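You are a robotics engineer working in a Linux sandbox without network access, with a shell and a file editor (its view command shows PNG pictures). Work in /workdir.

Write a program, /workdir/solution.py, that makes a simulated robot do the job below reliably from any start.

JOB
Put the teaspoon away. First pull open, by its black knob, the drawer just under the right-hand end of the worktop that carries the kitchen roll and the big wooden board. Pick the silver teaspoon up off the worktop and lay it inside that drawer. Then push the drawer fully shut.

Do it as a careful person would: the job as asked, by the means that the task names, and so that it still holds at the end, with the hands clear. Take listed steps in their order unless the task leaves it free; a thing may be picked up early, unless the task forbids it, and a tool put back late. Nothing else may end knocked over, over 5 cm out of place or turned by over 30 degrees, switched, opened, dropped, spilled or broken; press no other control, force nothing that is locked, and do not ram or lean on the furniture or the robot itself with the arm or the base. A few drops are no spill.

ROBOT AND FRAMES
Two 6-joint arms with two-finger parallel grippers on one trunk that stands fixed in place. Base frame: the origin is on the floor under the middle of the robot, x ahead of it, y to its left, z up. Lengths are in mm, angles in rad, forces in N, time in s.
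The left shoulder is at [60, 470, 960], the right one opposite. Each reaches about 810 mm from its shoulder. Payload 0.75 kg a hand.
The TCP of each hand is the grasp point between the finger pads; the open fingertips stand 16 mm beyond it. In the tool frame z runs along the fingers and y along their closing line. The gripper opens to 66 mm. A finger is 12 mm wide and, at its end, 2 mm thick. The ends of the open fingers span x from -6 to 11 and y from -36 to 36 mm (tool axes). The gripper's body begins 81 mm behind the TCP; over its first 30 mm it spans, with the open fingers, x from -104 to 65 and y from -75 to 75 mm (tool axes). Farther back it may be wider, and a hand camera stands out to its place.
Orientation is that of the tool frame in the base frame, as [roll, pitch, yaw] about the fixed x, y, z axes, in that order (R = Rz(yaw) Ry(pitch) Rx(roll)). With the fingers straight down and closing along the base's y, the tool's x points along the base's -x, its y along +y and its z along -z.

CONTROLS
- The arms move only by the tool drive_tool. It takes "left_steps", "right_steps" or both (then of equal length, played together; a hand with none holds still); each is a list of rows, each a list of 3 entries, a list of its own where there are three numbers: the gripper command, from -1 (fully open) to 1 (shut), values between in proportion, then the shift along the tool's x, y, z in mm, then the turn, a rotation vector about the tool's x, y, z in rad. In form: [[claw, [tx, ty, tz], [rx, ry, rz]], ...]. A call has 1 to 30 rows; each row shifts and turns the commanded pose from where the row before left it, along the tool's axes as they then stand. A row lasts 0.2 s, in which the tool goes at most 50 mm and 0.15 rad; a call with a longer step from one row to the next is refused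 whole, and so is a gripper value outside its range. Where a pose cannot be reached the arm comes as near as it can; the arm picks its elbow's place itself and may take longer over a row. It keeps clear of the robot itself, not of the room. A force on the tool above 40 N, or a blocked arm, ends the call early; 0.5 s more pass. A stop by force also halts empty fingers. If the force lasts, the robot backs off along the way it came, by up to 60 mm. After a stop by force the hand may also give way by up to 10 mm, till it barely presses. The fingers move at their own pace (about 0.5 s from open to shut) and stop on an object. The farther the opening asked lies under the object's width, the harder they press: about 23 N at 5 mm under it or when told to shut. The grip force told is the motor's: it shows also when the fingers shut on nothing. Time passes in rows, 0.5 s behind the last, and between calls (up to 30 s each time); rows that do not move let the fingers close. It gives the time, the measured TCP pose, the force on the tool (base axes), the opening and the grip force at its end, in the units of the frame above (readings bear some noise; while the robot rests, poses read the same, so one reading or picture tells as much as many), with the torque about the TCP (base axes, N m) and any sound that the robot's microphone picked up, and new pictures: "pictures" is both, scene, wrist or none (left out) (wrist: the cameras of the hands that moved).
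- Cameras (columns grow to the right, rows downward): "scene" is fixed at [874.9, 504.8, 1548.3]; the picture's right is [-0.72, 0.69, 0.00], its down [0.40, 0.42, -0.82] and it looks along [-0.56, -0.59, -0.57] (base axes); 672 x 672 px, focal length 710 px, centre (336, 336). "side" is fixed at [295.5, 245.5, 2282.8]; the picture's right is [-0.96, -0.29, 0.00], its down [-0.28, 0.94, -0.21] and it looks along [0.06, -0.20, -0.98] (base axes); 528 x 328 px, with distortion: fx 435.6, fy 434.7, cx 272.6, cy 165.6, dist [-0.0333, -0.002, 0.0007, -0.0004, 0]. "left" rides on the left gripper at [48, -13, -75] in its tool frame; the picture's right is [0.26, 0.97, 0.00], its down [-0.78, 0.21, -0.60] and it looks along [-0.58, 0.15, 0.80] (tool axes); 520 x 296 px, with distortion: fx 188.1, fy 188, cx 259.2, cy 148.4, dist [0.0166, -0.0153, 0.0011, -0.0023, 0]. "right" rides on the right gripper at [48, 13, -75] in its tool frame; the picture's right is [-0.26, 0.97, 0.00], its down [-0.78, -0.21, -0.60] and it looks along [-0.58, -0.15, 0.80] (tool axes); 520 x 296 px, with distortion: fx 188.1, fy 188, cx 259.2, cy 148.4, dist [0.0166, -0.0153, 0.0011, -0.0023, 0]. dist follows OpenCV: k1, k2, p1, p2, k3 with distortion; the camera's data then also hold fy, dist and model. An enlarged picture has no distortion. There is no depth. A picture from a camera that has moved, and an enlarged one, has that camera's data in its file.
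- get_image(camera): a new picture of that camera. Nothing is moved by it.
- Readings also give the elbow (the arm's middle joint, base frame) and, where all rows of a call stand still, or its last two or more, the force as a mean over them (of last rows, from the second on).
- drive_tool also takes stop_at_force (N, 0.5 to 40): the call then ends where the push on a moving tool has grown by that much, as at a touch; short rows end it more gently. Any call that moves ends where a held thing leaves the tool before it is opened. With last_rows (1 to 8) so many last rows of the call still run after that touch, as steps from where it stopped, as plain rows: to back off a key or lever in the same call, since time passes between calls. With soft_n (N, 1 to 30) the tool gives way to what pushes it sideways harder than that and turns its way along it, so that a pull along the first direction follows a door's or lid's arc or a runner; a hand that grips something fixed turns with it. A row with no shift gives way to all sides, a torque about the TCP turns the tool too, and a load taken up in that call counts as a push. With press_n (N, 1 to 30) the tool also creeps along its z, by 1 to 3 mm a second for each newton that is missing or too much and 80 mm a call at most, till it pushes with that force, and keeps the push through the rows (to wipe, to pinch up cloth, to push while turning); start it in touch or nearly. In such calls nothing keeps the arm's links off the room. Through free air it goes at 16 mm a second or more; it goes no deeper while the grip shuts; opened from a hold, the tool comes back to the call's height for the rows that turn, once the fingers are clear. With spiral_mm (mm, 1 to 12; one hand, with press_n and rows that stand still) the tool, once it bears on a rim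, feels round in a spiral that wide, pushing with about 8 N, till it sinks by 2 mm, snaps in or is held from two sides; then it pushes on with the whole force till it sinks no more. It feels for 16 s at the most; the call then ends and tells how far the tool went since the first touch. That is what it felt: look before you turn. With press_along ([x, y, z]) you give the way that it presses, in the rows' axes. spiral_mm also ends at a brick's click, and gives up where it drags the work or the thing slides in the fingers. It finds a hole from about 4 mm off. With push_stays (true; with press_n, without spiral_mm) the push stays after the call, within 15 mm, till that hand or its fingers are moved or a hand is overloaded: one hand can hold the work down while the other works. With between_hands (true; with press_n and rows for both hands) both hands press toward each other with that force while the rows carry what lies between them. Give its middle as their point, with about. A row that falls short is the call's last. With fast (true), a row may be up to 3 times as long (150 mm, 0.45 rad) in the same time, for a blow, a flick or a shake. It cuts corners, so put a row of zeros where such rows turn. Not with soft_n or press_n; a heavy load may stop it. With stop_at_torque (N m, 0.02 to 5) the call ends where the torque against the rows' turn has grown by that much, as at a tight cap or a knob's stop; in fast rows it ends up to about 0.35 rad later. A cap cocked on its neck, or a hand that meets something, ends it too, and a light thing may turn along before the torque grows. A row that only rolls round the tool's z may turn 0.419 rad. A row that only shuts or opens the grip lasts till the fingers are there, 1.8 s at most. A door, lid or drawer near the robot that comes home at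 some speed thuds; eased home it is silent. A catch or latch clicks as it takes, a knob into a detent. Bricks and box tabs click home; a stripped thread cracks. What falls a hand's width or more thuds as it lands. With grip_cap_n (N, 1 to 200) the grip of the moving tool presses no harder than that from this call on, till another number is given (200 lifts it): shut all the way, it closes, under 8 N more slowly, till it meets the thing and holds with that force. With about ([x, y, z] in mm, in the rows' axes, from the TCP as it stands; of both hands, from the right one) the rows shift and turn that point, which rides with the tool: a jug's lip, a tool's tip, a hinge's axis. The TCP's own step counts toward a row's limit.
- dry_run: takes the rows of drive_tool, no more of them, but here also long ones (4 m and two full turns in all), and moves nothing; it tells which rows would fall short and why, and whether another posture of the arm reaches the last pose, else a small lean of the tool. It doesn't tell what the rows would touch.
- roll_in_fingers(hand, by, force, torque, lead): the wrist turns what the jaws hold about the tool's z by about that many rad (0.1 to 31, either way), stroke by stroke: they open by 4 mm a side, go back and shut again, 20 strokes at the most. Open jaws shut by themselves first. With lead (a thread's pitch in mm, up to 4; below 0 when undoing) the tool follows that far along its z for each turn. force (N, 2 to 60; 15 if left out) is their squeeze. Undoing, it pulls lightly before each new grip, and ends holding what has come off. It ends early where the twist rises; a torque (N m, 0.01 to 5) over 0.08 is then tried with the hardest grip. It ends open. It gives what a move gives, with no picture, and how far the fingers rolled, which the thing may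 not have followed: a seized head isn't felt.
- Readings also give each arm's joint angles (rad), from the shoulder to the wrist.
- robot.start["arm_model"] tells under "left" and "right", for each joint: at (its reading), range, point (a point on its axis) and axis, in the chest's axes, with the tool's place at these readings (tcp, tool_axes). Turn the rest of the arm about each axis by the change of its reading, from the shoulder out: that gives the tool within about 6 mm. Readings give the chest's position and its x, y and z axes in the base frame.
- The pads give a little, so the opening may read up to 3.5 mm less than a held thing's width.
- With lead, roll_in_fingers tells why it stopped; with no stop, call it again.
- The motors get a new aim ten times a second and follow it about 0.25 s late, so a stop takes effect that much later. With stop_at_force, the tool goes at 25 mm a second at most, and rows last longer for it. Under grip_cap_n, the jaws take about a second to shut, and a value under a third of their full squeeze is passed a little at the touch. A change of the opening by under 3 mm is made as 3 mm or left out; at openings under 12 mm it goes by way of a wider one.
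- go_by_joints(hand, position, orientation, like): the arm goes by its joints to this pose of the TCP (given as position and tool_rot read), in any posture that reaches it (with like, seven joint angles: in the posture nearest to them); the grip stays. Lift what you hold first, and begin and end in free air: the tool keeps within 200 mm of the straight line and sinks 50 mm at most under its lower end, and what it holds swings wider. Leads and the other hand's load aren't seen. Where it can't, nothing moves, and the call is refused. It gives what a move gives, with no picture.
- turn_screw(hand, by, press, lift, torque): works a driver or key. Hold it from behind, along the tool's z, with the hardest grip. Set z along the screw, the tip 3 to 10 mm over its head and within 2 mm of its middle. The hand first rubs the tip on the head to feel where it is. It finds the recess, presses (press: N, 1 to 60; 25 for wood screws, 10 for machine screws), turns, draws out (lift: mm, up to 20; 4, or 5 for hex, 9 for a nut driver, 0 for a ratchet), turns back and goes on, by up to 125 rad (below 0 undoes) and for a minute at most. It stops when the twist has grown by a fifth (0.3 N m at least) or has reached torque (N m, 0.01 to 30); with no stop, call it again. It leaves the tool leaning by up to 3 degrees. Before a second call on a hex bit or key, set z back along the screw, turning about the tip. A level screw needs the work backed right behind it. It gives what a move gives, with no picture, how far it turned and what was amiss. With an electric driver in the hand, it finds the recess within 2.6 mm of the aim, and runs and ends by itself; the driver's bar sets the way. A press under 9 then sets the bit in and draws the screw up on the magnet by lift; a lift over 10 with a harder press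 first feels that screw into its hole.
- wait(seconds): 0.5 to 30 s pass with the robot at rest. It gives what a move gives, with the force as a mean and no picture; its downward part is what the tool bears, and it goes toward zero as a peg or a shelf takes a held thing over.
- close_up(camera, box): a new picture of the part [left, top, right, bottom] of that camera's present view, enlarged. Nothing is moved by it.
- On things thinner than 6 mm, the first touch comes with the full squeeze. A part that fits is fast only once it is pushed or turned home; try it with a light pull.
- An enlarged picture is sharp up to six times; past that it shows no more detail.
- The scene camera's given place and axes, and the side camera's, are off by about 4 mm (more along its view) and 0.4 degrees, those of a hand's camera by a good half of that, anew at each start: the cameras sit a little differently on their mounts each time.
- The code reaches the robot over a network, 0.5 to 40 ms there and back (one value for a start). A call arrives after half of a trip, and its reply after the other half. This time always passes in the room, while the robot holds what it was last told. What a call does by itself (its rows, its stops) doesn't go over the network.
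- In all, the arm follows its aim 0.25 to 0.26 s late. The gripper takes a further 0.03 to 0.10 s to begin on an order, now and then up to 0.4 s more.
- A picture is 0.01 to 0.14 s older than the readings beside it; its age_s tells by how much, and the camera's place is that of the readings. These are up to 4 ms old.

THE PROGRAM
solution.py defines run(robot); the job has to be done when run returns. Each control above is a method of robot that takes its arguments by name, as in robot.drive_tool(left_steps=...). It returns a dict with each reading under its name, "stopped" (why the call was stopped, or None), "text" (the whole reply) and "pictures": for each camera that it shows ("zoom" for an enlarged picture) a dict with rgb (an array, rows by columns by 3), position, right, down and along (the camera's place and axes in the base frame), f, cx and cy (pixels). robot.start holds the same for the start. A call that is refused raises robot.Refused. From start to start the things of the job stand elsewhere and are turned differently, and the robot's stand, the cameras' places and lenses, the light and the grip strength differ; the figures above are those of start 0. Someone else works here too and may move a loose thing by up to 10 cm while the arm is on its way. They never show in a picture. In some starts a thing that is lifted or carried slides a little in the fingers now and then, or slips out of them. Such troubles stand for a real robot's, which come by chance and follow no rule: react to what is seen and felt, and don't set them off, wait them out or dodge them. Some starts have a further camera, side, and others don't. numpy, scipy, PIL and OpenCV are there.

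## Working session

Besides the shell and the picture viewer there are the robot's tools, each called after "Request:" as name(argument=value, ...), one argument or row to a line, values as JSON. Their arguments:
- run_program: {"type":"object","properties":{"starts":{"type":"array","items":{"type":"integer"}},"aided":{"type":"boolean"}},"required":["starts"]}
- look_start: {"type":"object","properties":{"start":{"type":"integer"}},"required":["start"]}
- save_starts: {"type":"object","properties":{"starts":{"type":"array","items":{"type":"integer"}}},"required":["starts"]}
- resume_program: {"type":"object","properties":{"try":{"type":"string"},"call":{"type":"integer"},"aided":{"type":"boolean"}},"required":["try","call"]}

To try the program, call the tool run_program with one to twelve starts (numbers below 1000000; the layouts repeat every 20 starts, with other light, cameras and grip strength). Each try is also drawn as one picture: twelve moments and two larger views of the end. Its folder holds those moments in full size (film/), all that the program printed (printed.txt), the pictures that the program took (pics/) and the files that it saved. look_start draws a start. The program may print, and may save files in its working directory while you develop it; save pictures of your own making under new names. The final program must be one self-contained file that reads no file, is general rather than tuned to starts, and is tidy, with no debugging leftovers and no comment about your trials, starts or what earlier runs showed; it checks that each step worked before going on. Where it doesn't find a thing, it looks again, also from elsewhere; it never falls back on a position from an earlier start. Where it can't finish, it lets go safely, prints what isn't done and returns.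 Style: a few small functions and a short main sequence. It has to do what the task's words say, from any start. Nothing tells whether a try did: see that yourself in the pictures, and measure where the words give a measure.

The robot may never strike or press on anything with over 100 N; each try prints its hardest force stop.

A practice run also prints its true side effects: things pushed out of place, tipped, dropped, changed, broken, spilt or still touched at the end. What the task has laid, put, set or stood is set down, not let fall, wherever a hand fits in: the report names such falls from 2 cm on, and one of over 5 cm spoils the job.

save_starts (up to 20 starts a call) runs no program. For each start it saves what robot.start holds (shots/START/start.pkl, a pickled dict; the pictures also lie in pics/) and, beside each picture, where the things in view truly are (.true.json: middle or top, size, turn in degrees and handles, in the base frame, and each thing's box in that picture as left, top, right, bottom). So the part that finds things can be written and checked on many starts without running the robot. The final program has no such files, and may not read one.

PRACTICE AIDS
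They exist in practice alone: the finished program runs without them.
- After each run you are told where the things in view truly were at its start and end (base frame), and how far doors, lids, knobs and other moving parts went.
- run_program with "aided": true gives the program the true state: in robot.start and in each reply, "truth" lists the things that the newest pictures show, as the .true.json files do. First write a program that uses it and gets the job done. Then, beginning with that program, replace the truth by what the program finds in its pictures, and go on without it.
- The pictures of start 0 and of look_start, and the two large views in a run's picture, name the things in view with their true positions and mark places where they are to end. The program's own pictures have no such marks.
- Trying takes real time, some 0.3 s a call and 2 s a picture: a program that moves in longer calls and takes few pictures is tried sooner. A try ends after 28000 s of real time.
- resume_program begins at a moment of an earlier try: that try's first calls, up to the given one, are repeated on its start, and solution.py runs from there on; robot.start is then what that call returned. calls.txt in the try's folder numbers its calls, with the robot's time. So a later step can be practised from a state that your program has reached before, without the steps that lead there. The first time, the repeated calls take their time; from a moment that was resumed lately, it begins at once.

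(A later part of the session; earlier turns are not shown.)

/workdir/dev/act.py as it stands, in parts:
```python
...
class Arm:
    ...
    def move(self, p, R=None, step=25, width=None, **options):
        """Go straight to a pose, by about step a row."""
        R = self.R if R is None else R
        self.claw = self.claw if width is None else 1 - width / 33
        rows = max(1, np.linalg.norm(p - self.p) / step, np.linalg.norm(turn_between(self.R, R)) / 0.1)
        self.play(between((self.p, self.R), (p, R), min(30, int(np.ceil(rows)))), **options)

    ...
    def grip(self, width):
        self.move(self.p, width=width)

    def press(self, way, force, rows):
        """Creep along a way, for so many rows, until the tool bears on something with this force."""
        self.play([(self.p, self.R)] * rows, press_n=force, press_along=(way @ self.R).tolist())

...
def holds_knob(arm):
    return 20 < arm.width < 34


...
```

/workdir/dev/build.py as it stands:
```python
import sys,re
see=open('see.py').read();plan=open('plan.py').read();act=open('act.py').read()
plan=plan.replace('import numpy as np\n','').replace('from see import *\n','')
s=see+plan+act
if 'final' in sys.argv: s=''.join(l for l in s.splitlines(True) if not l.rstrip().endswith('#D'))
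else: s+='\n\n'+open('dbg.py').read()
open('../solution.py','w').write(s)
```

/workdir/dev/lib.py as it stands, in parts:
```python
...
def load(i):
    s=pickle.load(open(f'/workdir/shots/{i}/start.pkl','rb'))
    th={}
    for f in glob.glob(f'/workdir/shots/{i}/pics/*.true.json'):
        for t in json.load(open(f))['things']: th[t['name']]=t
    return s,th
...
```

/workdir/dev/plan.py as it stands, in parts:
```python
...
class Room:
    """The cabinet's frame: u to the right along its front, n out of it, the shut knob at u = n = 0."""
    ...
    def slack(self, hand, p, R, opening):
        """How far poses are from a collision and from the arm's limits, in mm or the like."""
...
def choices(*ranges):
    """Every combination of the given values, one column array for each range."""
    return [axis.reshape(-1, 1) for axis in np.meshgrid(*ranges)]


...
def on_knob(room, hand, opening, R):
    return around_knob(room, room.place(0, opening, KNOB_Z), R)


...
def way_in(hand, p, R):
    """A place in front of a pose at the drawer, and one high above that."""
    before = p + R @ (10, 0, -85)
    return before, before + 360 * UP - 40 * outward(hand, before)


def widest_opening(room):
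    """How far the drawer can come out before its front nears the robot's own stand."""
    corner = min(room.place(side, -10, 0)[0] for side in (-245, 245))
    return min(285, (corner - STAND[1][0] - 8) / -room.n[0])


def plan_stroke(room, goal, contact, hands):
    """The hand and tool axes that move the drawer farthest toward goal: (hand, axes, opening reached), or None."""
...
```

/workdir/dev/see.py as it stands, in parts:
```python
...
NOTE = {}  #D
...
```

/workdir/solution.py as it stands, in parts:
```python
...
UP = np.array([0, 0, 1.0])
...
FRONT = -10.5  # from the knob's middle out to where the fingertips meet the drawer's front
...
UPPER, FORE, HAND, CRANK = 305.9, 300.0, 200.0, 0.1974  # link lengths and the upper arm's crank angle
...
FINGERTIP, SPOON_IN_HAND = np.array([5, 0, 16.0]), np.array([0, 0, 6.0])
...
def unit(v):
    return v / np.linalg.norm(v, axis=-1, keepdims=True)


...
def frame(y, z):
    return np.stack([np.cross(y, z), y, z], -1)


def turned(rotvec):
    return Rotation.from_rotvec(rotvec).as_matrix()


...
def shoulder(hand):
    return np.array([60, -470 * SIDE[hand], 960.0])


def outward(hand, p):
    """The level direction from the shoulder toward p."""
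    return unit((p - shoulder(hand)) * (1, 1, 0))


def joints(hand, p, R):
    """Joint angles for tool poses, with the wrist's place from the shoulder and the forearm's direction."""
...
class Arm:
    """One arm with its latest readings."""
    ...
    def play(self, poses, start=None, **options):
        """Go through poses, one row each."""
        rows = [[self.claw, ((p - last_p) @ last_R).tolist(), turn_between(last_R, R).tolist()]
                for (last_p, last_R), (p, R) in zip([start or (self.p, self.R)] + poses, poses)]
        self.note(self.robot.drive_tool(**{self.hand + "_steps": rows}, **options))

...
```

```bash
cd /workdir/dev && cat plan5.txt variants.txt; cat > x6.py <<'E'

def run(robot):
    arm = Arm(robot, 'right'); arm.claw = 1.0
    n = np.array([-0.7071, 0.7071, 0]); u = np.cross(UP, n); axes = np.c_[u, n, UP]
    base, p, R = shoulder(arm.hand), arm.p, arm.R
    knob = p + R @ FINGERTIP - FRONT * n
    w0 = p - HAND * R[:, 2]; L = np.linalg.norm(knob - w0)
    def pose(waist, lift, lead, draw=0, down=0):
        w = base + turned(lift * unit(np.cross(w0 - base, UP))) @ (w0 - base) - draw * outward('right', w0)
        d = knob - w; s = -d @ n - np.sqrt(L * L - d @ d + (d @ n) ** 2)
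        a, b = unit(knob - w0), unit(d + s * n)
        turn = frame(unit(np.cross(n, b)), b) @ frame(unit(np.cross(n, a)), a).T if ROLL else turned(np.cross(a, b))
        Q = turn @ R
        Q = turned(-lead * Q[:, 1]) @ turned(down * unit(np.cross(UP, Q[:, 2]))) @ Q
        swing = turned(waist * UP)
        return base + swing @ (w + HAND * Q[:, 2] - base), swing @ Q
    def rep(tag):
        r = arm.reply
        d = [t['now'] for t in r.get('truth') or [] if t['name'] == 'cutlery drawer']
        q = np.array(r['right_joint angles'])[[0, 1, 3, 4, 5, 6]]
        print(tag, 'd', *d, ((arm.p - p) @ axes).round(), 'F', (np.array(r['right_contact_force']) @ axes).round(), 'M', (np.array(r['right_wrist_torque']) @ axes).round(1), arm.width, 'q', q, 'e', (joints('right', *last)[0] - q).round(2), r.get('heard', ''), (r.get('stopped') or '')[25:70])
        return arm.stopped or d[0] > 15
    last = (p, R)
    def go(*states, **kw):
        nonlocal last
        poses = [pose(*s) for s in states]
        arm.play(poses, start=last, **kw); last = poses[-1]
        return rep(str(np.round(states[-1], 2)))
    rep('start')
    PLAN
E
cat > p6.txt <<'E'
    for s in [(0.04,0,0),(0.08,0,0.05),(0.10,0,0.1),(0.10,0.03,0.1),(0.10,0.06,0.1),(0.10,0.09,0.1),(0.10,0.12,0.1),(0.10,0.15,0.1),(0.10,0.18,0.1),(0.10,0.21,0.1)]:
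        if go(s): break
ROLL = True
E
cat > mk6.sh <<'E'
cd /workdir/dev && python3 build.py && sed -e '/    PLAN/{r p6.txt' -e 'd}' x6.py >> ../solution.py
E
sh mk6.sh; tail -5 ../solution.py
```

```text
    cock = min([w for w in np.arange(-0.2, 0, 0.01) if joints(arm.hand, *pose(0, w, 0))[0][1] < HIGH[1] - 0.015], default=0)
    def truth(): return [t['now'] for t in arm.reply.get('truth') or [] if t['name'] == 'cutlery drawer'][0]
    def attempt(lean, states):
        arm.move(p + 3 * n, R, step=10); arm.grip(45); arm.move(p + 8 * n, R, step=10); arm.move(p + 3 * n, R, step=10); arm.press(-n, 5, 5); arm.grip(0)
        if not holds_knob(arm): return 'nohold'
        poses = [pose(lean*min(1,i/3), cock*i/5, 0) for i in range(1,6)]
        arm.play(poses); last = poses[-1]
        if arm.stopped: return 'leanstop'
        try: arm.play([pose(a, cock + b, c) for a, b, c in states], start=last, fast=True)
        except robot.Refused as e: return 'refused'
        f = re.search(r'at (\d+) N', arm.stopped or '')
        out = '%.0f%s%s%s' % (truth(), 'c' * arm.clicked, '@' + f.group(1) if f else (arm.stopped or '')[34:41], '' if holds_knob(arm) else 'X')
        if truth() > 5:
            arm.move(arm.p + 49 * n, step=50); out += '>%.0f' % truth()
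        return out
    import re
    for v in VARIANTS:
        print(v, [attempt(*v) for _ in range(2)])
VARIANTS = [(0.085, [(0.28, 0.2, 0)]), (0.085, [(0.28, 0.3, 12)]), (0.085, [(0.28, 0.3, 12), (0.42, 0.4, 12)]), (0.115, [(0.32, 0, 0)]), (0.115, [(0.32, 0.25, 0)]),
  (0.0, [(0.21, 0, 0), (0.41, 0.3, 10)]), (0.05, [(0.25, 0.1, 0), (0.45, 0.3, 0)]), (0.085, [(0.28, 0.3, 30)])]
        return rep(str(np.round(states[-1], 2)))
    rep('start')
    for s in [(0.04,0,0),(0.08,0,0.05),(0.10,0,0.1),(0.10,0.03,0.1),(0.10,0.06,0.1),(0.10,0.09,0.1),(0.10,0.12,0.1),(0.10,0.15,0.1),(0.10,0.18,0.1),(0.10,0.21,0.1)]:
        if go(s): break
ROLL = True
```

Request:
resume_program(
  try="036_start40",
  call=17,
  aided=true,
)

```text
start 40: the program ran to its end; ended at 31 s after 3 calls; force stops 1, the hardest at 42 N; side effects: far1 drawer is still touched; picture: runs/057_start40/film.png
truly, at the start (base frame, mm): cutlery drawer middle [745.0, -272.0, 763.0], slid to 0.0 (shut 0.0, open 410.0); teaspoon middle [598.0, -169.0, 917.0], turned 12.0 degrees; magnetic planner middle [-40.0, -988.0, 1070.0], turned 135.0 degrees
truly, at the end (base frame, mm): cutlery drawer middle [745.0, -271.0, 763.0], slid to 0.5 (shut 0.0, open 410.0); teaspoon middle [598.0, -169.0, 917.0], turned 12.0 degrees; toddler beaker middle [525.0, -355.0, 953.0], turned -135.0 degrees; cereal cupboard door middle [612.0, -138.0, 410.0], turned to 0.0 degrees (shut 0.0, open 100.0)
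truly, parts that move: cutlery drawer slides from 0 (shut) to 410 (open) mm: 0 at the start, 0 to 1.4 on the way, 0.5 at the end; cereal cupboard door turns from 0 (shut) to 100 (open) degrees: 0 at the start, 0 to 0 on the way, 0 at the end
start d 0.0 [0. 0. 0.] F [-8. -0. -0.] M [ 0.5 -0.2  0.4] 26.9 q [ 0.84  1.06  1.26 -1.78  0.9   0.34] e [ 0. -0.  0. -0.  0.  0.]  
[0.04 0.   0.  ] d 0.5 [ 0.  0. -0.] F [ -8. -12.  -0.] M [ 0.2 -0.2  0.8] 26.9 q [ 0.85  1.06  1.26 -1.78  0.9   0.34] e [ 0.04 -0.    0.   -0.   -0.    0.  ]  
[0.08 0.   0.05] d 1.4 [-0.  1. -1.] F [  5. -14.   1.] M [ 1.2 -0.2 -0.4] 26.9 q [ 0.85  1.06  1.26 -1.78  0.89  0.34] e [ 0.08 -0.    0.   -0.03 -0.05  0.02]  
[0.1 0.  0.1] d 0.5 [-1.  1. -1.] F [ 1. -1.  2.] M [-0.3  0.   0.1] 26.9 q [ 0.84  1.06  1.26 -1.78  0.88  0.34] e [ 0.1   0.    0.   -0.05 -0.07  0.03]  and): the force on the tool passed its limit
```

```bash
cd /workdir/dev && cat > p6.txt <<'E'
    for s in [(0.04,0,0),(0.08,0,0),(0.10,0,0),(0.10,0.02,0),(0.10,0.04,0),(0.10,0.06,0),(0.10,0.08,0),(0.10,0.1,0),(0.10,0.12,0),(0.10,0.14,0),(0.10,0.16,0),(0.10,0.18,0)]:
        if go(s): break
ROLL = False
E
sh mk6.sh
```

```text
(no output)
```

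Request:
resume_program(
  try="036_start40",
  call=17,
  aided=true,
)

```text
start 40: the program ran to its end; ended at 33 s after 6 calls; force stops 1, the hardest at 40 N; side effects: far1 drawer is still touched; picture: runs/058_start40/film.png
truly, at the start (base frame, mm): cutlery drawer middle [745.0, -272.0, 763.0], slid to 0.0 (shut 0.0, open 410.0); teaspoon middle [598.0, -169.0, 917.0], turned 12.0 degrees; magnetic planner middle [-40.0, -988.0, 1070.0], turned 135.0 degrees
truly, at the end (base frame, mm): cutlery drawer middle [745.0, -271.0, 763.0], slid to 0.7 (shut 0.0, open 410.0); teaspoon middle [598.0, -169.0, 917.0], turned 12.0 degrees; toddler beaker middle [525.0, -355.0, 953.0], turned -135.0 degrees; cereal cupboard door middle [612.0, -138.0, 410.0], turned to 0.0 degrees (shut 0.0, open 100.0)
truly, parts that move: cutlery drawer slides from 0 (shut) to 410 (open) mm: 0 at the start, 0 to 2.3 on the way, 0.7 at the end; cereal cupboard door turns from 0 (shut) to 100 (open) degrees: 0 at the start, 0 to 0 on the way, 0 at the end
start d 0.0 [0. 0. 0.] F [-8. -0. -0.] M [ 0.5 -0.2  0.4] 26.9 q [ 0.84  1.06  1.26 -1.78  0.9   0.34] e [ 0. -0.  0. -0.  0.  0.]  
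[0.04 0.   0.  ] d 0.5 [ 0.  0. -0.] F [ -8. -12.  -0.] M [ 0.2 -0.2  0.8] 26.9 q [ 0.85  1.06  1.26 -1.78  0.9   0.34] e [ 0.04 -0.    0.   -0.   -0.    0.  ]  
[0.08 0.   0.  ] d 1.6 [ 0.  2. -0.] F [-13. -22.  -1.] M [0.3 0.  0.5] 26.9 q [ 0.85  1.06  1.26 -1.77  0.9   0.33] e [ 0.08 -0.    0.   -0.01 -0.01  0.01]  
[0.1 0.  0. ] d 1.7 [ 0.  2. -0.] F [ -6. -28.   0.] M [ 0.3 -0.2  0.8] 26.9 q [ 0.85  1.06  1.25 -1.77  0.9   0.33] e [ 0.1  -0.    0.01 -0.01 -0.01  0.01]  
[0.1  0.02 0.  ] d 2.3 [ 1.  2. -0.] F [-20. -24.  -6.] M [ 0.9 -0.1 -0.1] 27.3 q [ 0.85  1.05  1.25 -1.71  0.88  0.27] e [ 0.1  -0.01  0.01 -0.   -0.02  0.01]  
[0.1  0.04 0.  ] d 2.3 [ 1.  2. -0.] F [-29. -25.  -8.] M [ 0.8 -0.3 -0.1] 27.7 q [ 0.84  1.03  1.25 -1.65  0.84  0.22] e [ 0.1  -0.01  0.01  0.   -0.02  0.  ]  
[0.1  0.06 0.  ] d 0.7 [1. 1. 0.] F [ 1. -3.  1.] M [-0.6  0.3  0.2] 28.1 q [ 0.84  1.02  1.25 -1.63  0.83  0.21] e [ 0.11 -0.02  0.01  0.06 -0.04 -0.06]  and): the force on the tool passed its limit
```

```bash
cd /workdir/dev && cat > p6.txt <<'E'
    go((0.04,0,0),(0.08,0,0),(0.10,0,0)); draw = -2
    for lift in np.arange(0.015, 0.2, 0.015):
        if go((0.10, lift, 0, draw)): break
        draw += 0.2 * np.array(arm.reply['right_contact_force']) @ u
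ROLL = False
E
sh mk6.sh
```

```text
(no output)
```

Request:
resume_program(
  try="036_start40",
  call=17,
  aided=true,
)

```text
start 40: the program ran to its end; ended at 38 s after 12 calls; force stops 0; side effects: far1 drawer is still touched; picture: runs/059_start40/film.png
truly, at the start (base frame, mm): cutlery drawer middle [745.0, -272.0, 763.0], slid to 0.0 (shut 0.0, open 410.0); teaspoon middle [598.0, -169.0, 917.0], turned 12.0 degrees; magnetic planner middle [-40.0, -988.0, 1070.0], turned 135.0 degrees
truly, at the end (base frame, mm): cutlery drawer middle [745.0, -271.0, 763.0], slid to 0.8 (shut 0.0, open 410.0); teaspoon middle [598.0, -169.0, 917.0], turned 12.0 degrees; toddler beaker middle [525.0, -355.0, 953.0], turned -135.0 degrees; cereal cupboard door middle [612.0, -138.0, 410.0], turned to 0.0 degrees (shut 0.0, open 100.0)
truly, parts that move: cutlery drawer slides from 0 (shut) to 410 (open) mm: 0 at the start, 0 to 2.4 on the way, 0.8 at the end; cereal cupboard door turns from 0 (shut) to 100 (open) degrees: 0 at the start, 0 to 0 on the way, 0 at the end
start d 0.0 [0. 0. 0.] F [-8. -0. -0.] M [ 0.5 -0.2  0.4] 26.9 q [ 0.84  1.06  1.26 -1.78  0.9   0.34] e [ 0. -0.  0. -0.  0.  0.]  
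[0.1 0.  0. ] d 1.4 [ 0.  1. -0.] F [-10. -25.  -0.] M [0.  0.2 0.6] 26.9 q [ 0.85  1.06  1.26 -1.78  0.9   0.34] e [ 0.1 -0.   0.  -0.  -0.   0. ]  
[ 0.1   0.02  0.   -2.  ] d 1.6 [ 1.  1. -0.] F [-13. -24.  -4.] M [ 1.1 -0.5  0. ] 27.3 q [ 0.85  1.06  1.25 -1.73  0.89  0.28] e [ 0.1  -0.01  0.    0.01 -0.02 -0.  ]  
[ 0.1   0.03  0.   -4.57] d 2.1 [1. 2. 0.] F [-14. -25.  -2.] M [ 0.8 -0.3 -0.1] 27.7 q [ 0.85  1.05  1.23 -1.66  0.88  0.22] e [ 0.1  -0.01  0.    0.02 -0.02 -0.01]  
[ 0.1   0.04  0.   -7.3 ] d 2.1 [1. 2. 1.] F [ -8. -25.  -1.] M [ 0.8 -0.3 -0.1] 28.1 q [ 0.85  1.04  1.21 -1.58  0.87  0.15] e [ 0.1  -0.01  0.    0.01 -0.02 -0.01]  
[ 0.1   0.06  0.   -8.94] d 2.1 [2. 2. 1.] F [-13. -25.  -3.] M [ 0.8 -0.4  0. ] 28.1 q [ 0.84  1.03  1.21 -1.52  0.85  0.1 ] e [ 0.1  -0.01 -0.    0.02 -0.02 -0.02]  
[  0.1    0.08   0.   -11.48] d 2.2 [2. 1. 1.] F [ -7. -26.  -2.] M [ 0.6 -0.5  0.1] 28.5 q [ 0.84  1.02  1.19 -1.44  0.84  0.03] e [ 0.11 -0.01 -0.    0.02 -0.02 -0.01]  
[  0.1    0.09   0.   -12.93] d 2.2 [3. 1. 1.] F [ -7. -27.  -2.] M [ 0.8 -0.4  0. ] 28.9 q [ 0.84  1.02  1.17 -1.37  0.83 -0.04] e [ 0.11 -0.01  0.    0.02 -0.03 -0.01]  
[  0.1    0.1    0.   -14.32] d 2.3 [3. 1. 1.] F [-23. -26.  -3.] M [ 0.6  0.1 -0.2] 28.9 q [ 0.83  1.01  1.16 -1.31  0.82 -0.1 ] e [ 0.12 -0.01  0.    0.03 -0.02 -0.02]  
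[  0.1    0.12   0.   -18.86] d 2.3 [4. 1. 2.] F [ -8. -29.  -8.] M [ 0.4 -0.2 -0.2] 28.9 q [ 0.82  1.    1.14 -1.22  0.81 -0.17] e [ 0.13 -0.01 -0.01  0.03 -0.01 -0.03]  
[  0.1    0.14   0.   -20.54] d 2.3 [4. 1. 2.] F [ -6. -31.  -8.] M [ 0.2 -0.3  0.2] 28.9 q [ 0.81  1.    1.12 -1.14  0.81 -0.24] e [ 0.13 -0.01 -0.    0.03 -0.01 -0.03]  
[  0.1    0.15   0.   -21.7 ] d 2.4 [4. 0. 2.] F [ -8. -32.  -7.] M [ 0.4 -0.1 -0.4] 28.5 q [ 0.8   0.99  1.11 -1.06  0.81 -0.32] e [ 0.14 -0.01  0.    0.03 -0.02 -0.03]  
[  0.1    0.16   0.   -23.23] d 0.8 [ 5. -2.  3.] F [-6. -2. -1.] M [-0.2  0.8 -0.5] 28.5 q [ 0.79  0.98  1.11 -1.    0.79 -0.38] e [ 0.15 -0.01 -0.01  0.05 -0.01 -0.05]  and): the arm was blocked (hand on something
```

```bash
cd /workdir/dev && cat > p6.txt <<'E'
    import re
    def truth(): return [t['now'] for t in arm.reply.get('truth') or [] if t['name'] == 'cutlery drawer'][0]
    def attempt(w1, w2, top, rows, k, lead=0):
        nonlocal last
        last = (arm.p, arm.R)
        states = [(w1 * i / 3, 0, 0) for i in (1, 2, 3)] + [(w1 + (w2 - w1) * i / rows, top * i / rows, lead, -1 - k * top * i / rows) for i in range(1, rows + 1)]
        go(*states)
        if truth() > 15: arm.move(p + 30 * n, R, step=10)
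        arm.move(p + 3 * n, R, step=10); arm.grip(45); arm.move(p + 8 * n, R, step=10); arm.move(p + 3 * n, R, step=10); arm.press(-n, 5, 5); arm.grip(0)
    for v in [(0.1, 0.1, 0.16, 4, 150), (0.1, 0.13, 0.16, 4, 150), (0.12, 0.16, 0.12, 3, 150), (0.1, 0.13, 0.16, 4, 200), (0.1, 0.18, 0.16, 4, 200), (0.1, 0.13, 0.16, 8, 150)]:
        print(v, end=' '); attempt(*v)
ROLL = False
E
sh mk6.sh
```

```text
(no output)
```

Request:
resume_program(
  try="036_start40",
  call=17,
  aided=true,
)

```text
start 40: the program ran to its end; ended at 80 s after 42 calls; force stops 1, the hardest at 40 N; side effects: far1 drawer is still touched; picture: runs/060_start40/film.png
truly, at the start (base frame, mm): cutlery drawer middle [745.0, -272.0, 763.0], slid to 0.0 (shut 0.0, open 410.0); teaspoon middle [598.0, -169.0, 917.0], turned 12.0 degrees; magnetic planner middle [-40.0, -988.0, 1070.0], turned 135.0 degrees
truly, at the end (base frame, mm): cutlery drawer middle [745.0, -272.0, 763.0], slid to -0.0 (shut 0.0, open 410.0); teaspoon middle [598.0, -169.0, 917.0], turned 12.0 degrees; toddler beaker middle [525.0, -355.0, 953.0], turned -135.0 degrees; cereal cupboard door middle [612.0, -138.0, 410.0], turned to 0.0 degrees (shut 0.0, open 100.0)
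truly, parts that move: cutlery drawer slides from 0 (shut) to 410 (open) mm: 0 at the start, 0 to 2.6 on the way, -0 at the end; cereal cupboard door turns from 0 (shut) to 100 (open) degrees: 0 at the start, 0 to 0 on the way, 0 at the end
start d 0.0 [0. 0. 0.] F [-8. -0. -0.] M [ 0.5 -0.2  0.4] 26.9 q [ 0.84  1.06  1.26 -1.78  0.9   0.34] e [ 0. -0.  0. -0.  0.  0.]  
(0.1, 0.1, 0.16, 4, 150) [  0.1    0.16   0.   -25.  ] d 2.6 [4. 0. 2.] F [ -8. -33.  -7.] M [ 0.5  0.1 -0.2] 28.5 q [ 0.8   1.    1.09 -1.02  0.81 -0.38] e [ 0.15 -0.01 -0.    0.05 -0.01 -0.02]  
(0.1, 0.13, 0.16, 4, 150) [  0.13   0.16   0.   -25.  ] d 0.7 [ 3. -1.  2.] F [ 1. -3. -0.] M [-0.5  0.3 -0.3] 28.5 q [ 0.81  1.    1.09 -1.07  0.83 -0.34] e [ 0.17 -0.02 -0.    0.1  -0.02 -0.06]  and): the arm was blocked (hand on something 
(0.12, 0.16, 0.12, 3, 150) [  0.16   0.12   0.   -19.  ] d 0.6 [ 1. -1. -0.] F [-3. -2. -0.] M [-0.5  0.   0.2] 28.1 q [ 0.83  1.02  1.14 -1.3   0.83 -0.12] e [ 0.18 -0.02 -0.01  0.12 -0.02 -0.09]  and): the arm was blocked (hand on something 
(0.1, 0.13, 0.16, 4, 200) [  0.13   0.16   0.   -33.  ] d 0.6 [ 3. -2.  2.] F [15. -3. -1.] M [ 0.2 -0.2 -0.1] 28.1 q [ 0.81  1.03  1.03 -1.    0.88 -0.41] e [ 0.17 -0.02 -0.01  0.06 -0.01 -0.02]  and): the arm was blocked (hand on something 
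(0.1, 0.18, 0.16, 4, 200) [  0.18   0.16   0.   -33.  ] d 0.5 [ 2. -0.  1.] F [-7. -1.  0.] M [-0.3  0.5 -0.5] 28.9 q [ 0.83  1.03  1.09 -1.19  0.86 -0.22] e [ 0.2  -0.02 -0.07  0.25  0.01 -0.21]  and): the force on the tool passed its limit 
(0.1, 0.13, 0.16, 8, 150) [  0.13   0.16   0.   -25.  ] d 0.6 [ 3. -1.  2.] F [-6. -2. -1.] M [-0.7  0.4  0.1] 28.5 q [ 0.81  1.    1.11 -1.09  0.81 -0.3 ] e [ 0.17 -0.02 -0.02  0.13 -0.01 -0.1 ]  hand): the arm was blocked (hand on something
```

```bash
cd /workdir/dev && cat > p6.txt <<'E'
    import re
    def truth(): return [t['now'] for t in arm.reply.get('truth') or [] if t['name'] == 'cutlery drawer'][0]
    def attempt(w1, w2, top, rows, k, lead=0):
        nonlocal last
        last = (arm.p, arm.R)
        states = [(w1 * i / 3, 0, 0) for i in (1, 2, 3, 3)] + [(w1 + (w2 - w1) * i / rows, top * i / rows, lead, -1 - k * top * i / rows) for i in range(1, rows + 1)]
        try: go(*states, fast=True)
        except robot.Refused as e: print('refused')
        if truth() > 15: arm.move(p + 30 * n, R, step=10)
        arm.move(p + 3 * n, R, step=10); arm.grip(45); arm.move(p + 8 * n, R, step=10); arm.move(p + 3 * n, R, step=10); arm.press(-n, 5, 5); arm.grip(0)
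    for v in [(0.11, 0.11, 0.16, 2, 150), (0.11, 0.11, 0.15, 1, 150), (0.11, 0.13, 0.24, 2, 150), (0.11, 0.13, 0.16, 2, 100), (0.11, 0.13, 0.16, 2, 150, 0.05), (0.11, 0.13, 0.16, 2, 150, -0.05), (0.11, 0.11, 0.08, 1, 150)]:
        print(v, end=' '); attempt(*v)
ROLL = False
E
sh mk6.sh
```

```text
(no output)
```

Request:
resume_program(
  try="036_start40",
  call=17,
  aided=true,
)

```text
start 40: the program ran to its end; ended at 87 s after 50 calls; force stops 2, the hardest at 40 N; side effects: far1 drawer is still touched; picture: runs/061_start40/film.png
truly, at the start (base frame, mm): cutlery drawer middle [745.0, -272.0, 763.0], slid to 0.0 (shut 0.0, open 410.0); teaspoon middle [598.0, -169.0, 917.0], turned 12.0 degrees; magnetic planner middle [-40.0, -988.0, 1070.0], turned 135.0 degrees
truly, at the end (base frame, mm): cutlery drawer middle [745.0, -272.0, 763.0], slid to -0.0 (shut 0.0, open 410.0); teaspoon middle [598.0, -169.0, 917.0], turned 12.0 degrees; toddler beaker middle [525.0, -355.0, 953.0], turned -135.0 degrees; cereal cupboard door middle [612.0, -138.0, 410.0], turned to 0.0 degrees (shut 0.0, open 100.0)
truly, parts that move: cutlery drawer slides from 0 (shut) to 410 (open) mm: 0 at the start, 0 to 92.1 on the way, -0 at the end; cereal cupboard door turns from 0 (shut) to 100 (open) degrees: 0 at the start, 0 to 0 on the way, 0 at the end
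start d 0.0 [0. 0. 0.] F [-8. -0. -0.] M [ 0.5 -0.2  0.4] 26.9 q [ 0.84  1.06  1.26 -1.78  0.9   0.34] e [ 0. -0.  0. -0.  0.  0.]  
(0.11, 0.11, 0.16, 2, 150) [  0.11   0.16   0.   -25.  ] d 0.4 [ 4. -2.  2.] F [-7. -2. -2.] M [-0.3  0.7 -0.4] 28.5 q [ 0.8   0.99  1.09 -1.01  0.81 -0.38] e [ 0.16 -0.01 -0.    0.04 -0.01 -0.02]  and): the arm was blocked (hand on something 
(0.11, 0.11, 0.15, 1, 150) [  0.11   0.15   0.   -23.5 ] d 0.8 [ 3. -1.  2.] F [ 6. -3. -1.] M [-0.4  0.5 -0.4] 28.1 q [ 0.8   1.01  1.08 -1.04  0.83 -0.36] e [ 0.15 -0.02  0.02  0.02 -0.03  0.01]  and): the arm was blocked (hand on something 
(0.11, 0.13, 0.24, 2, 150) refused
(0.11, 0.13, 0.16, 2, 100) [  0.13   0.16   0.   -17.  ] d 64.0 [ 2. 59. -2.] F [  9. -11.  -1.] M [-0.1 -0.1  0.1] 28.1 q [ 0.89  0.97  1.16 -1.03  0.76 -0.36] e [ 0.09 -0.01 -0.01  0.04 -0.03 -0.02]  
(0.11, 0.13, 0.16, 2, 150, 0.05) [  0.13   0.16   0.05 -25.  ] d 0.5 [ 2. -2. -0.] F [-5. -3.  0.] M [-0.8  0.2 -0.1] 28.1 q [ 0.8   0.99  1.13 -1.1   0.77 -0.29] e [ 0.18 -0.01 -0.04  0.17 -0.02 -0.14]  and): the force on the tool passed its limit 
(0.11, 0.13, 0.16, 2, 150, -0.05) [  0.13   0.16  -0.05 -25.  ] d 0.9 [1. 1. 1.] F [-18.  -9.  -6.] M [-0.4  0.2 -0.2] 28.5 q [ 0.84  1.04  1.16 -1.45  0.87  0.01] e [ 0.13 -0.06 -0.08  0.45 -0.03 -0.39] click and): the force on the tool passed its limit 
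(0.11, 0.11, 0.08, 1, 150) [  0.11   0.08   0.   -13.  ] d 2.7 [2. 2. 1.] F [-10. -27.  -3.] M [ 0.9 -0.3  0. ] 28.5 q [ 0.84  1.03  1.18 -1.42  0.84 -0.01] e [ 0.12 -0.01 -0.    0.03 -0.02 -0.01]
```

```bash
cd /workdir/dev && cat > p6.txt <<'E'
    import re
    def truth(): return [t['now'] for t in arm.reply.get('truth') or [] if t['name'] == 'cutlery drawer'][0]
    def attempt(w1, w2, top, rows, k, lead=0):
        nonlocal last
        states = [(w1 * i / 3, 0, 0) for i in (1, 2, 3, 3)] + [(w1 + (w2 - w1) * i / rows, top * i / rows, lead, -1 - k * top * i / rows) for i in range(1, rows + 1)]
        try: arm.play([pose(*s) for s in states], fast=True)
        except robot.Refused as e: return 'refused'
        f = re.search(r'at (\d+) N', arm.stopped or '')
        out = '%.0f%s%s%s' % (truth(), 'c' * arm.clicked, '@' + f.group(1) if f else 'B' if arm.stopped else '', '' if holds_knob(arm) else 'X')
        if truth() > 15: arm.move(p + 30 * n, R, step=10)
        arm.move(p + 3 * n, R, step=10); arm.grip(45); arm.move(p + 8 * n, R, step=10); arm.move(p + 3 * n, R, step=10); arm.press(-n, 5, 5); arm.grip(0)
        return out
    for v in VARIANTS:
        print(v, *[attempt(*v) for _ in range(2)])
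ROLL = False
VARIANTS = [(0.11, 0.13, 0.16, 2, 100), (0.11, 0.13, 0.16, 2, 60), (0.11, 0.13, 0.16, 2, 20), (0.11, 0.16, 0.16, 2, 80), (0.11, 0.11, 0.16, 2, 80), (0.11, 0.13, 0.2, 3, 80), (0.11, 0.13, 0.16, 4, 80), (0.11, 0.13, 0.12, 1, 80), (0.11, 0.13, 0.2, 2, 80), (0.09, 0.13, 0.16, 2, 80)]
E
sh mk6.sh
```

```text
(no output)
```

Request:
resume_program(
  try="036_start40",
  call=17,
  aided=true,
)

```text
start 40: the program ran to its end; ended at 198 s after 147 calls; force stops 18, the hardest at 41 N; side effects: far1 drawer is still touched; picture: runs/062_start40/film.png
truly, at the start (base frame, mm): cutlery drawer middle [745.0, -272.0, 763.0], slid to 0.0 (shut 0.0, open 410.0); teaspoon middle [598.0, -169.0, 917.0], turned 12.0 degrees; magnetic planner middle [-40.0, -988.0, 1070.0], turned 135.0 degrees
truly, at the end (base frame, mm): cutlery drawer middle [745.0, -272.0, 763.0], slid to -0.0 (shut 0.0, open 410.0); teaspoon middle [598.0, -169.0, 917.0], turned 12.0 degrees; toddler beaker middle [525.0, -355.0, 953.0], turned -135.0 degrees; cereal cupboard door middle [612.0, -138.0, 410.0], turned to 0.0 degrees (shut 0.0, open 100.0)
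truly, parts that move: cutlery drawer slides from 0 (shut) to 410 (open) mm: 0 at the start, 0 to 81 on the way, -0 at the end; cereal cupboard door turns from 0 (shut) to 100 (open) degrees: 0 at the start, 0 to 0 on the way, 0 at the end
start d 0.0 [0. 0. 0.] F [-8. -0. -0.] M [ 0.5 -0.2  0.4] 26.9 q [ 0.84  1.06  1.26 -1.78  0.9   0.34] e [ 0. -0.  0. -0.  0.  0.]  
(0.11, 0.13, 0.16, 2, 100) 0@40 1@40
(0.11, 0.13, 0.16, 2, 60) 0c@40 21@40
(0.11, 0.13, 0.16, 2, 20) 13@40 18@40
(0.11, 0.16, 0.16, 2, 80) 1@41 22@40
(0.11, 0.11, 0.16, 2, 80) 1@40 0@40
(0.11, 0.13, 0.2, 3, 80) 38B 30@40
(0.11, 0.13, 0.16, 4, 80) 0@40 1B
(0.11, 0.13, 0.12, 1, 80) 1B 58
(0.11, 0.13, 0.2, 2, 80) 0@40 0@40
(0.09, 0.13, 0.16, 2, 80) 26@40 0@40
```

Request:
resume_program(
  try="048_start53",
  call=18,
  aided=true,
)

```text
start 53: the program ran to its end; ended at 214 s after 140 calls; force stops 12, the hardest at 46 N; side effects: none; picture: runs/063_start53/film.png
truly, at the start (base frame, mm): cutlery drawer middle [710.0, -236.0, 763.0], slid to 0.0 (shut 0.0, open 410.0); teaspoon middle [679.0, -269.0, 917.0], turned -90.0 degrees; magnetic planner middle [-76.0, -952.0, 1070.0], turned 135.0 degrees
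truly, at the end (base frame, mm): cutlery drawer middle [710.0, -236.0, 763.0], slid to 0.0 (shut 0.0, open 410.0); teaspoon middle [679.0, -269.0, 917.0], turned -90.0 degrees; cereal cupboard door middle [576.0, -102.0, 410.0], turned to 0.0 degrees (shut 0.0, open 100.0); toddler beaker middle [639.0, -469.0, 953.0], turned -135.0 degrees
truly, parts that move: cutlery drawer slides from 0 (shut) to 410 (open) mm: 0 at the start, 0 to 0.7 on the way, 0 at the end; cereal cupboard door turns from 0 (shut) to 100 (open) degrees: 0 at the start, 0 to 0 on the way, 0 at the end
start d -0.0 [0. 0. 0.] F [ 8.  3. -2.] M [-0.1 -0.1  0.3] 25.5 q [ 0.93  1.1   1.15 -1.64  0.94  0.26] e [ 0. -0.  0.  0. -0.  0.]  
(0.11, 0.13, 0.16, 2, 100) 0B 1B
(0.11, 0.13, 0.16, 2, 60) 1@40 1@40
(0.11, 0.13, 0.16, 2, 20) 0@40 0@40
(0.11, 0.16, 0.16, 2, 80) 0@40 0@40
(0.11, 0.11, 0.16, 2, 80) 1@40 1B
(0.11, 0.13, 0.2, 3, 80) -0BX 0B
(0.11, 0.13, 0.16, 4, 80) 1B 1B
(0.11, 0.13, 0.12, 1, 80) 1B 1B
(0.11, 0.13, 0.2, 2, 80) 0@40X 0X
(0.09, 0.13, 0.16, 2, 80) 0X 0X
```

```bash
cd /workdir/dev && cat > t37.py <<'E'
from lib import *
import lib
from plan import *
for i in (3,6,12,0,14,9):
    s,th=load(i);k,n,u=lib.frame(th);room=Room(k,n);hand='left'
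    yaw, pitch, flip = choices(np.radians(range(-51, 52, 3)), np.radians(range(3, 52, 3)),[1,-1])
    z = np.cos(pitch) * (np.sin(yaw) * room.u - np.cos(yaw) * room.n) - np.sin(pitch) * UP
    R = frame(flip*unit(np.cross(room.n, z)), z)
    p=on_knob(room,hand,0,R);before, above = way_in(hand, p, R)
    way = np.min([room.slack(hand, before + part * (above - before), R, 0) for part in (0, 0.4, 1)], 0)
    sl=np.minimum(way,room.slack(hand,p,R,0));q=joints(hand,p,R)[0]
    for f in (1,-1):
        at=np.where(flip[:,0]==f,sl,-999).argmax()
        print(i,k,f,'slack %.0f'%sl[at],np.degrees([yaw[at,0],pitch[at,0]]).round(),q[at],'x',R[at,:,0]@room.axes)
E
python3 t37.py
```

```text
3 [557. -13. 785.] 1 slack 46 [ 9. 12.] [0.7  1.08 1.32 2.75 0.65 0.92] x [-0.57 -0.26  0.78]
3 [557. -13. 785.] -1 slack 47 [9. 9.] [ 0.69  1.09  1.31  2.75  0.71 -2.09] x [ 0.69  0.22 -0.69]
6 [557. -83. 785.] 1 slack 12 [-3. 18.] [ 0.88  1.19  0.98 -2.68  0.31 -0.56] x [ 0.15 -0.31  0.94]
6 [557. -83. 785.] -1 slack 21 [-3. 21.] [ 0.88  1.17  0.95 -2.49  0.22  2.4 ] x [-0.13  0.36 -0.92]
12 [ 522. -119.  785.] 1 slack 10 [ 3. 21.] [ 0.93  1.19  0.93 -2.7   0.2  -0.25] x [-0.13 -0.36  0.92]
12 [ 522. -119.  785.] -1 slack 13 [12. 21.] [ 0.87  1.19  0.91  2.48  0.2  -2.  ] x [ 0.43  0.41 -0.8 ]
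0 [ 593. -119.  785.] 1 slack -89 [ 3. 39.] [ 0.83  1.44  0.2   0.    0.61 -3.06] x [-0.05 -0.63  0.77]
0 [ 593. -119.  785.] -1 slack -83 [-15.  39.] [ 0.92  1.43  0.2  -0.47  0.72  0.21] x [-0.23  0.66 -0.72]
14 [ 557. -154.  785.] 1 slack -88 [15. 39.] [ 0.86  1.44  0.2   0.25  0.64 -3.06] x [-0.23 -0.66  0.72]
14 [ 557. -154.  785.] -1 slack -83 [-9. 39.] [ 0.97  1.43  0.2  -0.41  0.7   0.29] x [-0.15  0.64 -0.75]
9 [628. -83. 785.] 1 slack -88 [-15.  39.] [ 0.84  1.44  0.2  -0.39  0.68 -3.03] x [ 0.23 -0.66  0.72]
9 [628. -83. 785.] -1 slack -82 [ 0. 42.] [ 0.77  1.41  0.2   0.02  0.69 -0.03] x [ 0.    0.67 -0.74]
```

```bash
cd /workdir/dev && cat > t38.py <<'E'
from lib import *
import lib,see
from plan import *
for i in (6,12):
  for d in ((0,0),(6,0),(-6,0),(0,6),(0,-6)):
    s,th=load(i);k,n,u=lib.frame(th);room=Room(k+np.r_[d,0],n)
    pl=plan_stroke(room,widest_opening(room),on_knob,['left'])
    print(i,d,pl and (see.NOTE['stroke'],joints('left',on_knob(room,'left',0,pl[1]),pl[1])[0]))
E
python3 t38.py
```

```text
6 (0, 0) ('left 0->222 slack 12 [-3. 18.]', array([ 0.88,  1.19,  0.98, -2.68,  0.31, -0.56]))
6 (6, 0) ('left 0->222 slack 4 [-6. 18.]', array([ 0.89,  1.21,  0.93, -2.47,  0.32, -0.91]))
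6 (-6, 0) ('left 0->222 slack 18 [-3. 18.]', array([ 0.88,  1.17,  1.01, -2.68,  0.33, -0.56]))
6 (0, 6) ('left 0->222 slack 17 [-6. 18.]', array([ 0.89,  1.18,  1.01, -2.54,  0.35, -0.84]))
6 (0, -6) ('left 0->222 slack 5 [-3. 18.]', array([ 0.88,  1.21,  0.94, -2.63,  0.3 , -0.61]))
12 (0, 0) ('left 0->196 slack 6 [ 3. 18.]', array([ 0.93,  1.21,  0.94, -2.81,  0.28, -0.12]))
12 (6, 0) ('left 0->202 slack 5 [ 3. 21.]', array([ 0.92,  1.21,  0.9 , -2.7 ,  0.18, -0.26]))
12 (-6, 0) ('left 0->162 slack 15 [ 0. 21.]', array([ 0.96,  1.18,  0.95, -2.44,  0.25, -0.62]))
12 (0, 6) ('left 0->168 slack 17 [ 0. 21.]', array([ 0.94,  1.18,  0.96, -2.51,  0.25, -0.57]))
12 (0, -6) ('left 0->196 slack 3 [ 3. 21.]', array([ 0.94,  1.21,  0.89, -2.62,  0.18, -0.34]))
```

```bash
cd /workdir/dev && sed -i '/^VARIANTS/d' p6.txt && cat >> p6.txt <<'E'
VARIANTS = [(0.11, 0.2, 0.16, 2, -40), (0.11, 0.24, 0.12, 1, 0), (0.11, 0.13, 0.12, 1, -100), (0.11, 0.22, 0.08, 1, -300), (0.11, 0.36, 0.2, 2, 0), (0.11, 0.13, 0.14, 1, 0)]
E
sh mk6.sh
```

```text
(no output)
```

Request:
resume_program(
  try="048_start53",
  call=18,
  aided=true,
)

```text
start 53: the program crashed; ended at 91 s after 56 calls; force stops 8, the hardest at 40 N; side effects: far1 drawer is still touched; picture: runs/064_start53/film.png
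truly, at the start (base frame, mm): cutlery drawer middle [710.0, -236.0, 763.0], slid to 0.0 (shut 0.0, open 410.0); teaspoon middle [679.0, -269.0, 917.0], turned -90.0 degrees; magnetic planner middle [-76.0, -952.0, 1070.0], turned 135.0 degrees
truly, at the end (base frame, mm): cutlery drawer middle [710.0, -236.0, 763.0], slid to -0.0 (shut 0.0, open 410.0); teaspoon middle [679.0, -269.0, 917.0], turned -90.0 degrees; cereal cupboard door middle [576.0, -102.0, 410.0], turned to 0.0 degrees (shut 0.0, open 100.0); toddler beaker middle [639.0, -469.0, 953.0], turned -135.0 degrees
truly, parts that move: cutlery drawer slides from 0 (shut) to 410 (open) mm: 0 at the start, 0 to 0.7 on the way, -0 at the end; cereal cupboard door turns from 0 (shut) to 100 (open) degrees: 0 at the start, 0 to 0 on the way, 0 at the end
start d -0.0 [0. 0. 0.] F [ 8.  3. -2.] M [-0.1 -0.1  0.3] 25.5 q [ 0.93  1.1   1.15 -1.64  0.94  0.26] e [ 0. -0.  0.  0. -0.  0.]  
(0.11, 0.2, 0.16, 2, -40) 0@40 1@40
(0.11, 0.24, 0.12, 1, 0) 0c@40 1@40
(0.11, 0.13, 0.12, 1, -100) 0@40 1@40
(0.11, 0.22, 0.08, 1, -300) 0@40 0@40
solution.py:1044: RuntimeWarning: invalid value encountered in sqrt
  d = knob - w; s = -d @ n - np.sqrt(L * L - d @ d + (d @ n) ** 2)
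  r = _umath_linalg.det(a, signature=signature)
Traceback (most recent call last):
  File "solution.py", line 1077, in run
    print(v, *[attempt(*v) for _ in range(2)])
               ~~~~~~~^^^^
  File "solution.py", line 1069, in attempt
    try: arm.play([pose(*s) for s in states], fast=True)
         ~~~~~~~~^^^^^^^^^^^^^^^^^^^^^^^^^^^^^^^^^^^^^^^
  File "solution.py", line 576, in play
    rows = [[self.claw, ((p - last_p) @ last_R).tolist(), turn_between(last_R, R).tolist()]
                                                          ~~~~~~~~~~~~^^^^^^^^^^^
  File "solution.py", line 58, in turn_between
    return Rotation.from_matrix(R.T @ end_R).as_rotvec()
           ~~~~~~~~~~~~~~~~~~~~^^^^^^^^^^^^^
  File "scipy/spatial/transform/_rotation.pyx", line 1159, in scipy.spatial.transform._rotation.Rotation.from_matrix
numpy.linalg.LinAlgError: SVD did not converge
```

Request:
resume_program(
  try="036_start40",
  call=17,
  aided=true,
)

```text
start 40: the program ran to its end; ended at 105 s after 75 calls; force stops 10, the hardest at 42 N; side effects: far1 drawer is still touched; picture: runs/065_start40/film.png
truly, at the start (base frame, mm): cutlery drawer middle [745.0, -272.0, 763.0], slid to 0.0 (shut 0.0, open 410.0); teaspoon middle [598.0, -169.0, 917.0], turned 12.0 degrees; magnetic planner middle [-40.0, -988.0, 1070.0], turned 135.0 degrees
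truly, at the end (base frame, mm): cutlery drawer middle [745.0, -272.0, 763.0], slid to -0.0 (shut 0.0, open 410.0); teaspoon middle [598.0, -169.0, 917.0], turned 12.0 degrees; toddler beaker middle [525.0, -355.0, 953.0], turned -135.0 degrees; cereal cupboard door middle [612.0, -138.0, 410.0], turned to 0.0 degrees (shut 0.0, open 100.0)
truly, parts that move: cutlery drawer slides from 0 (shut) to 410 (open) mm: 0 at the start, 0 to 30.4 on the way, -0 at the end; cereal cupboard door turns from 0 (shut) to 100 (open) degrees: 0 at the start, 0 to 0 on the way, 0 at the end
start d 0.0 [0. 0. 0.] F [-8. -0. -0.] M [ 0.5 -0.2  0.4] 26.9 q [ 0.84  1.06  1.26 -1.78  0.9   0.34] e [ 0. -0.  0. -0.  0.  0.]  
(0.11, 0.2, 0.16, 2, -40) 24@40 30@40
(0.11, 0.24, 0.12, 1, 0) 0@42 1@40
(0.11, 0.13, 0.12, 1, -100) 1@40 0@40
(0.11, 0.22, 0.08, 1, -300) 1@40 26@40
(0.11, 0.36, 0.2, 2, 0) refused refused
(0.11, 0.13, 0.14, 1, 0) 0@40 1@40
```

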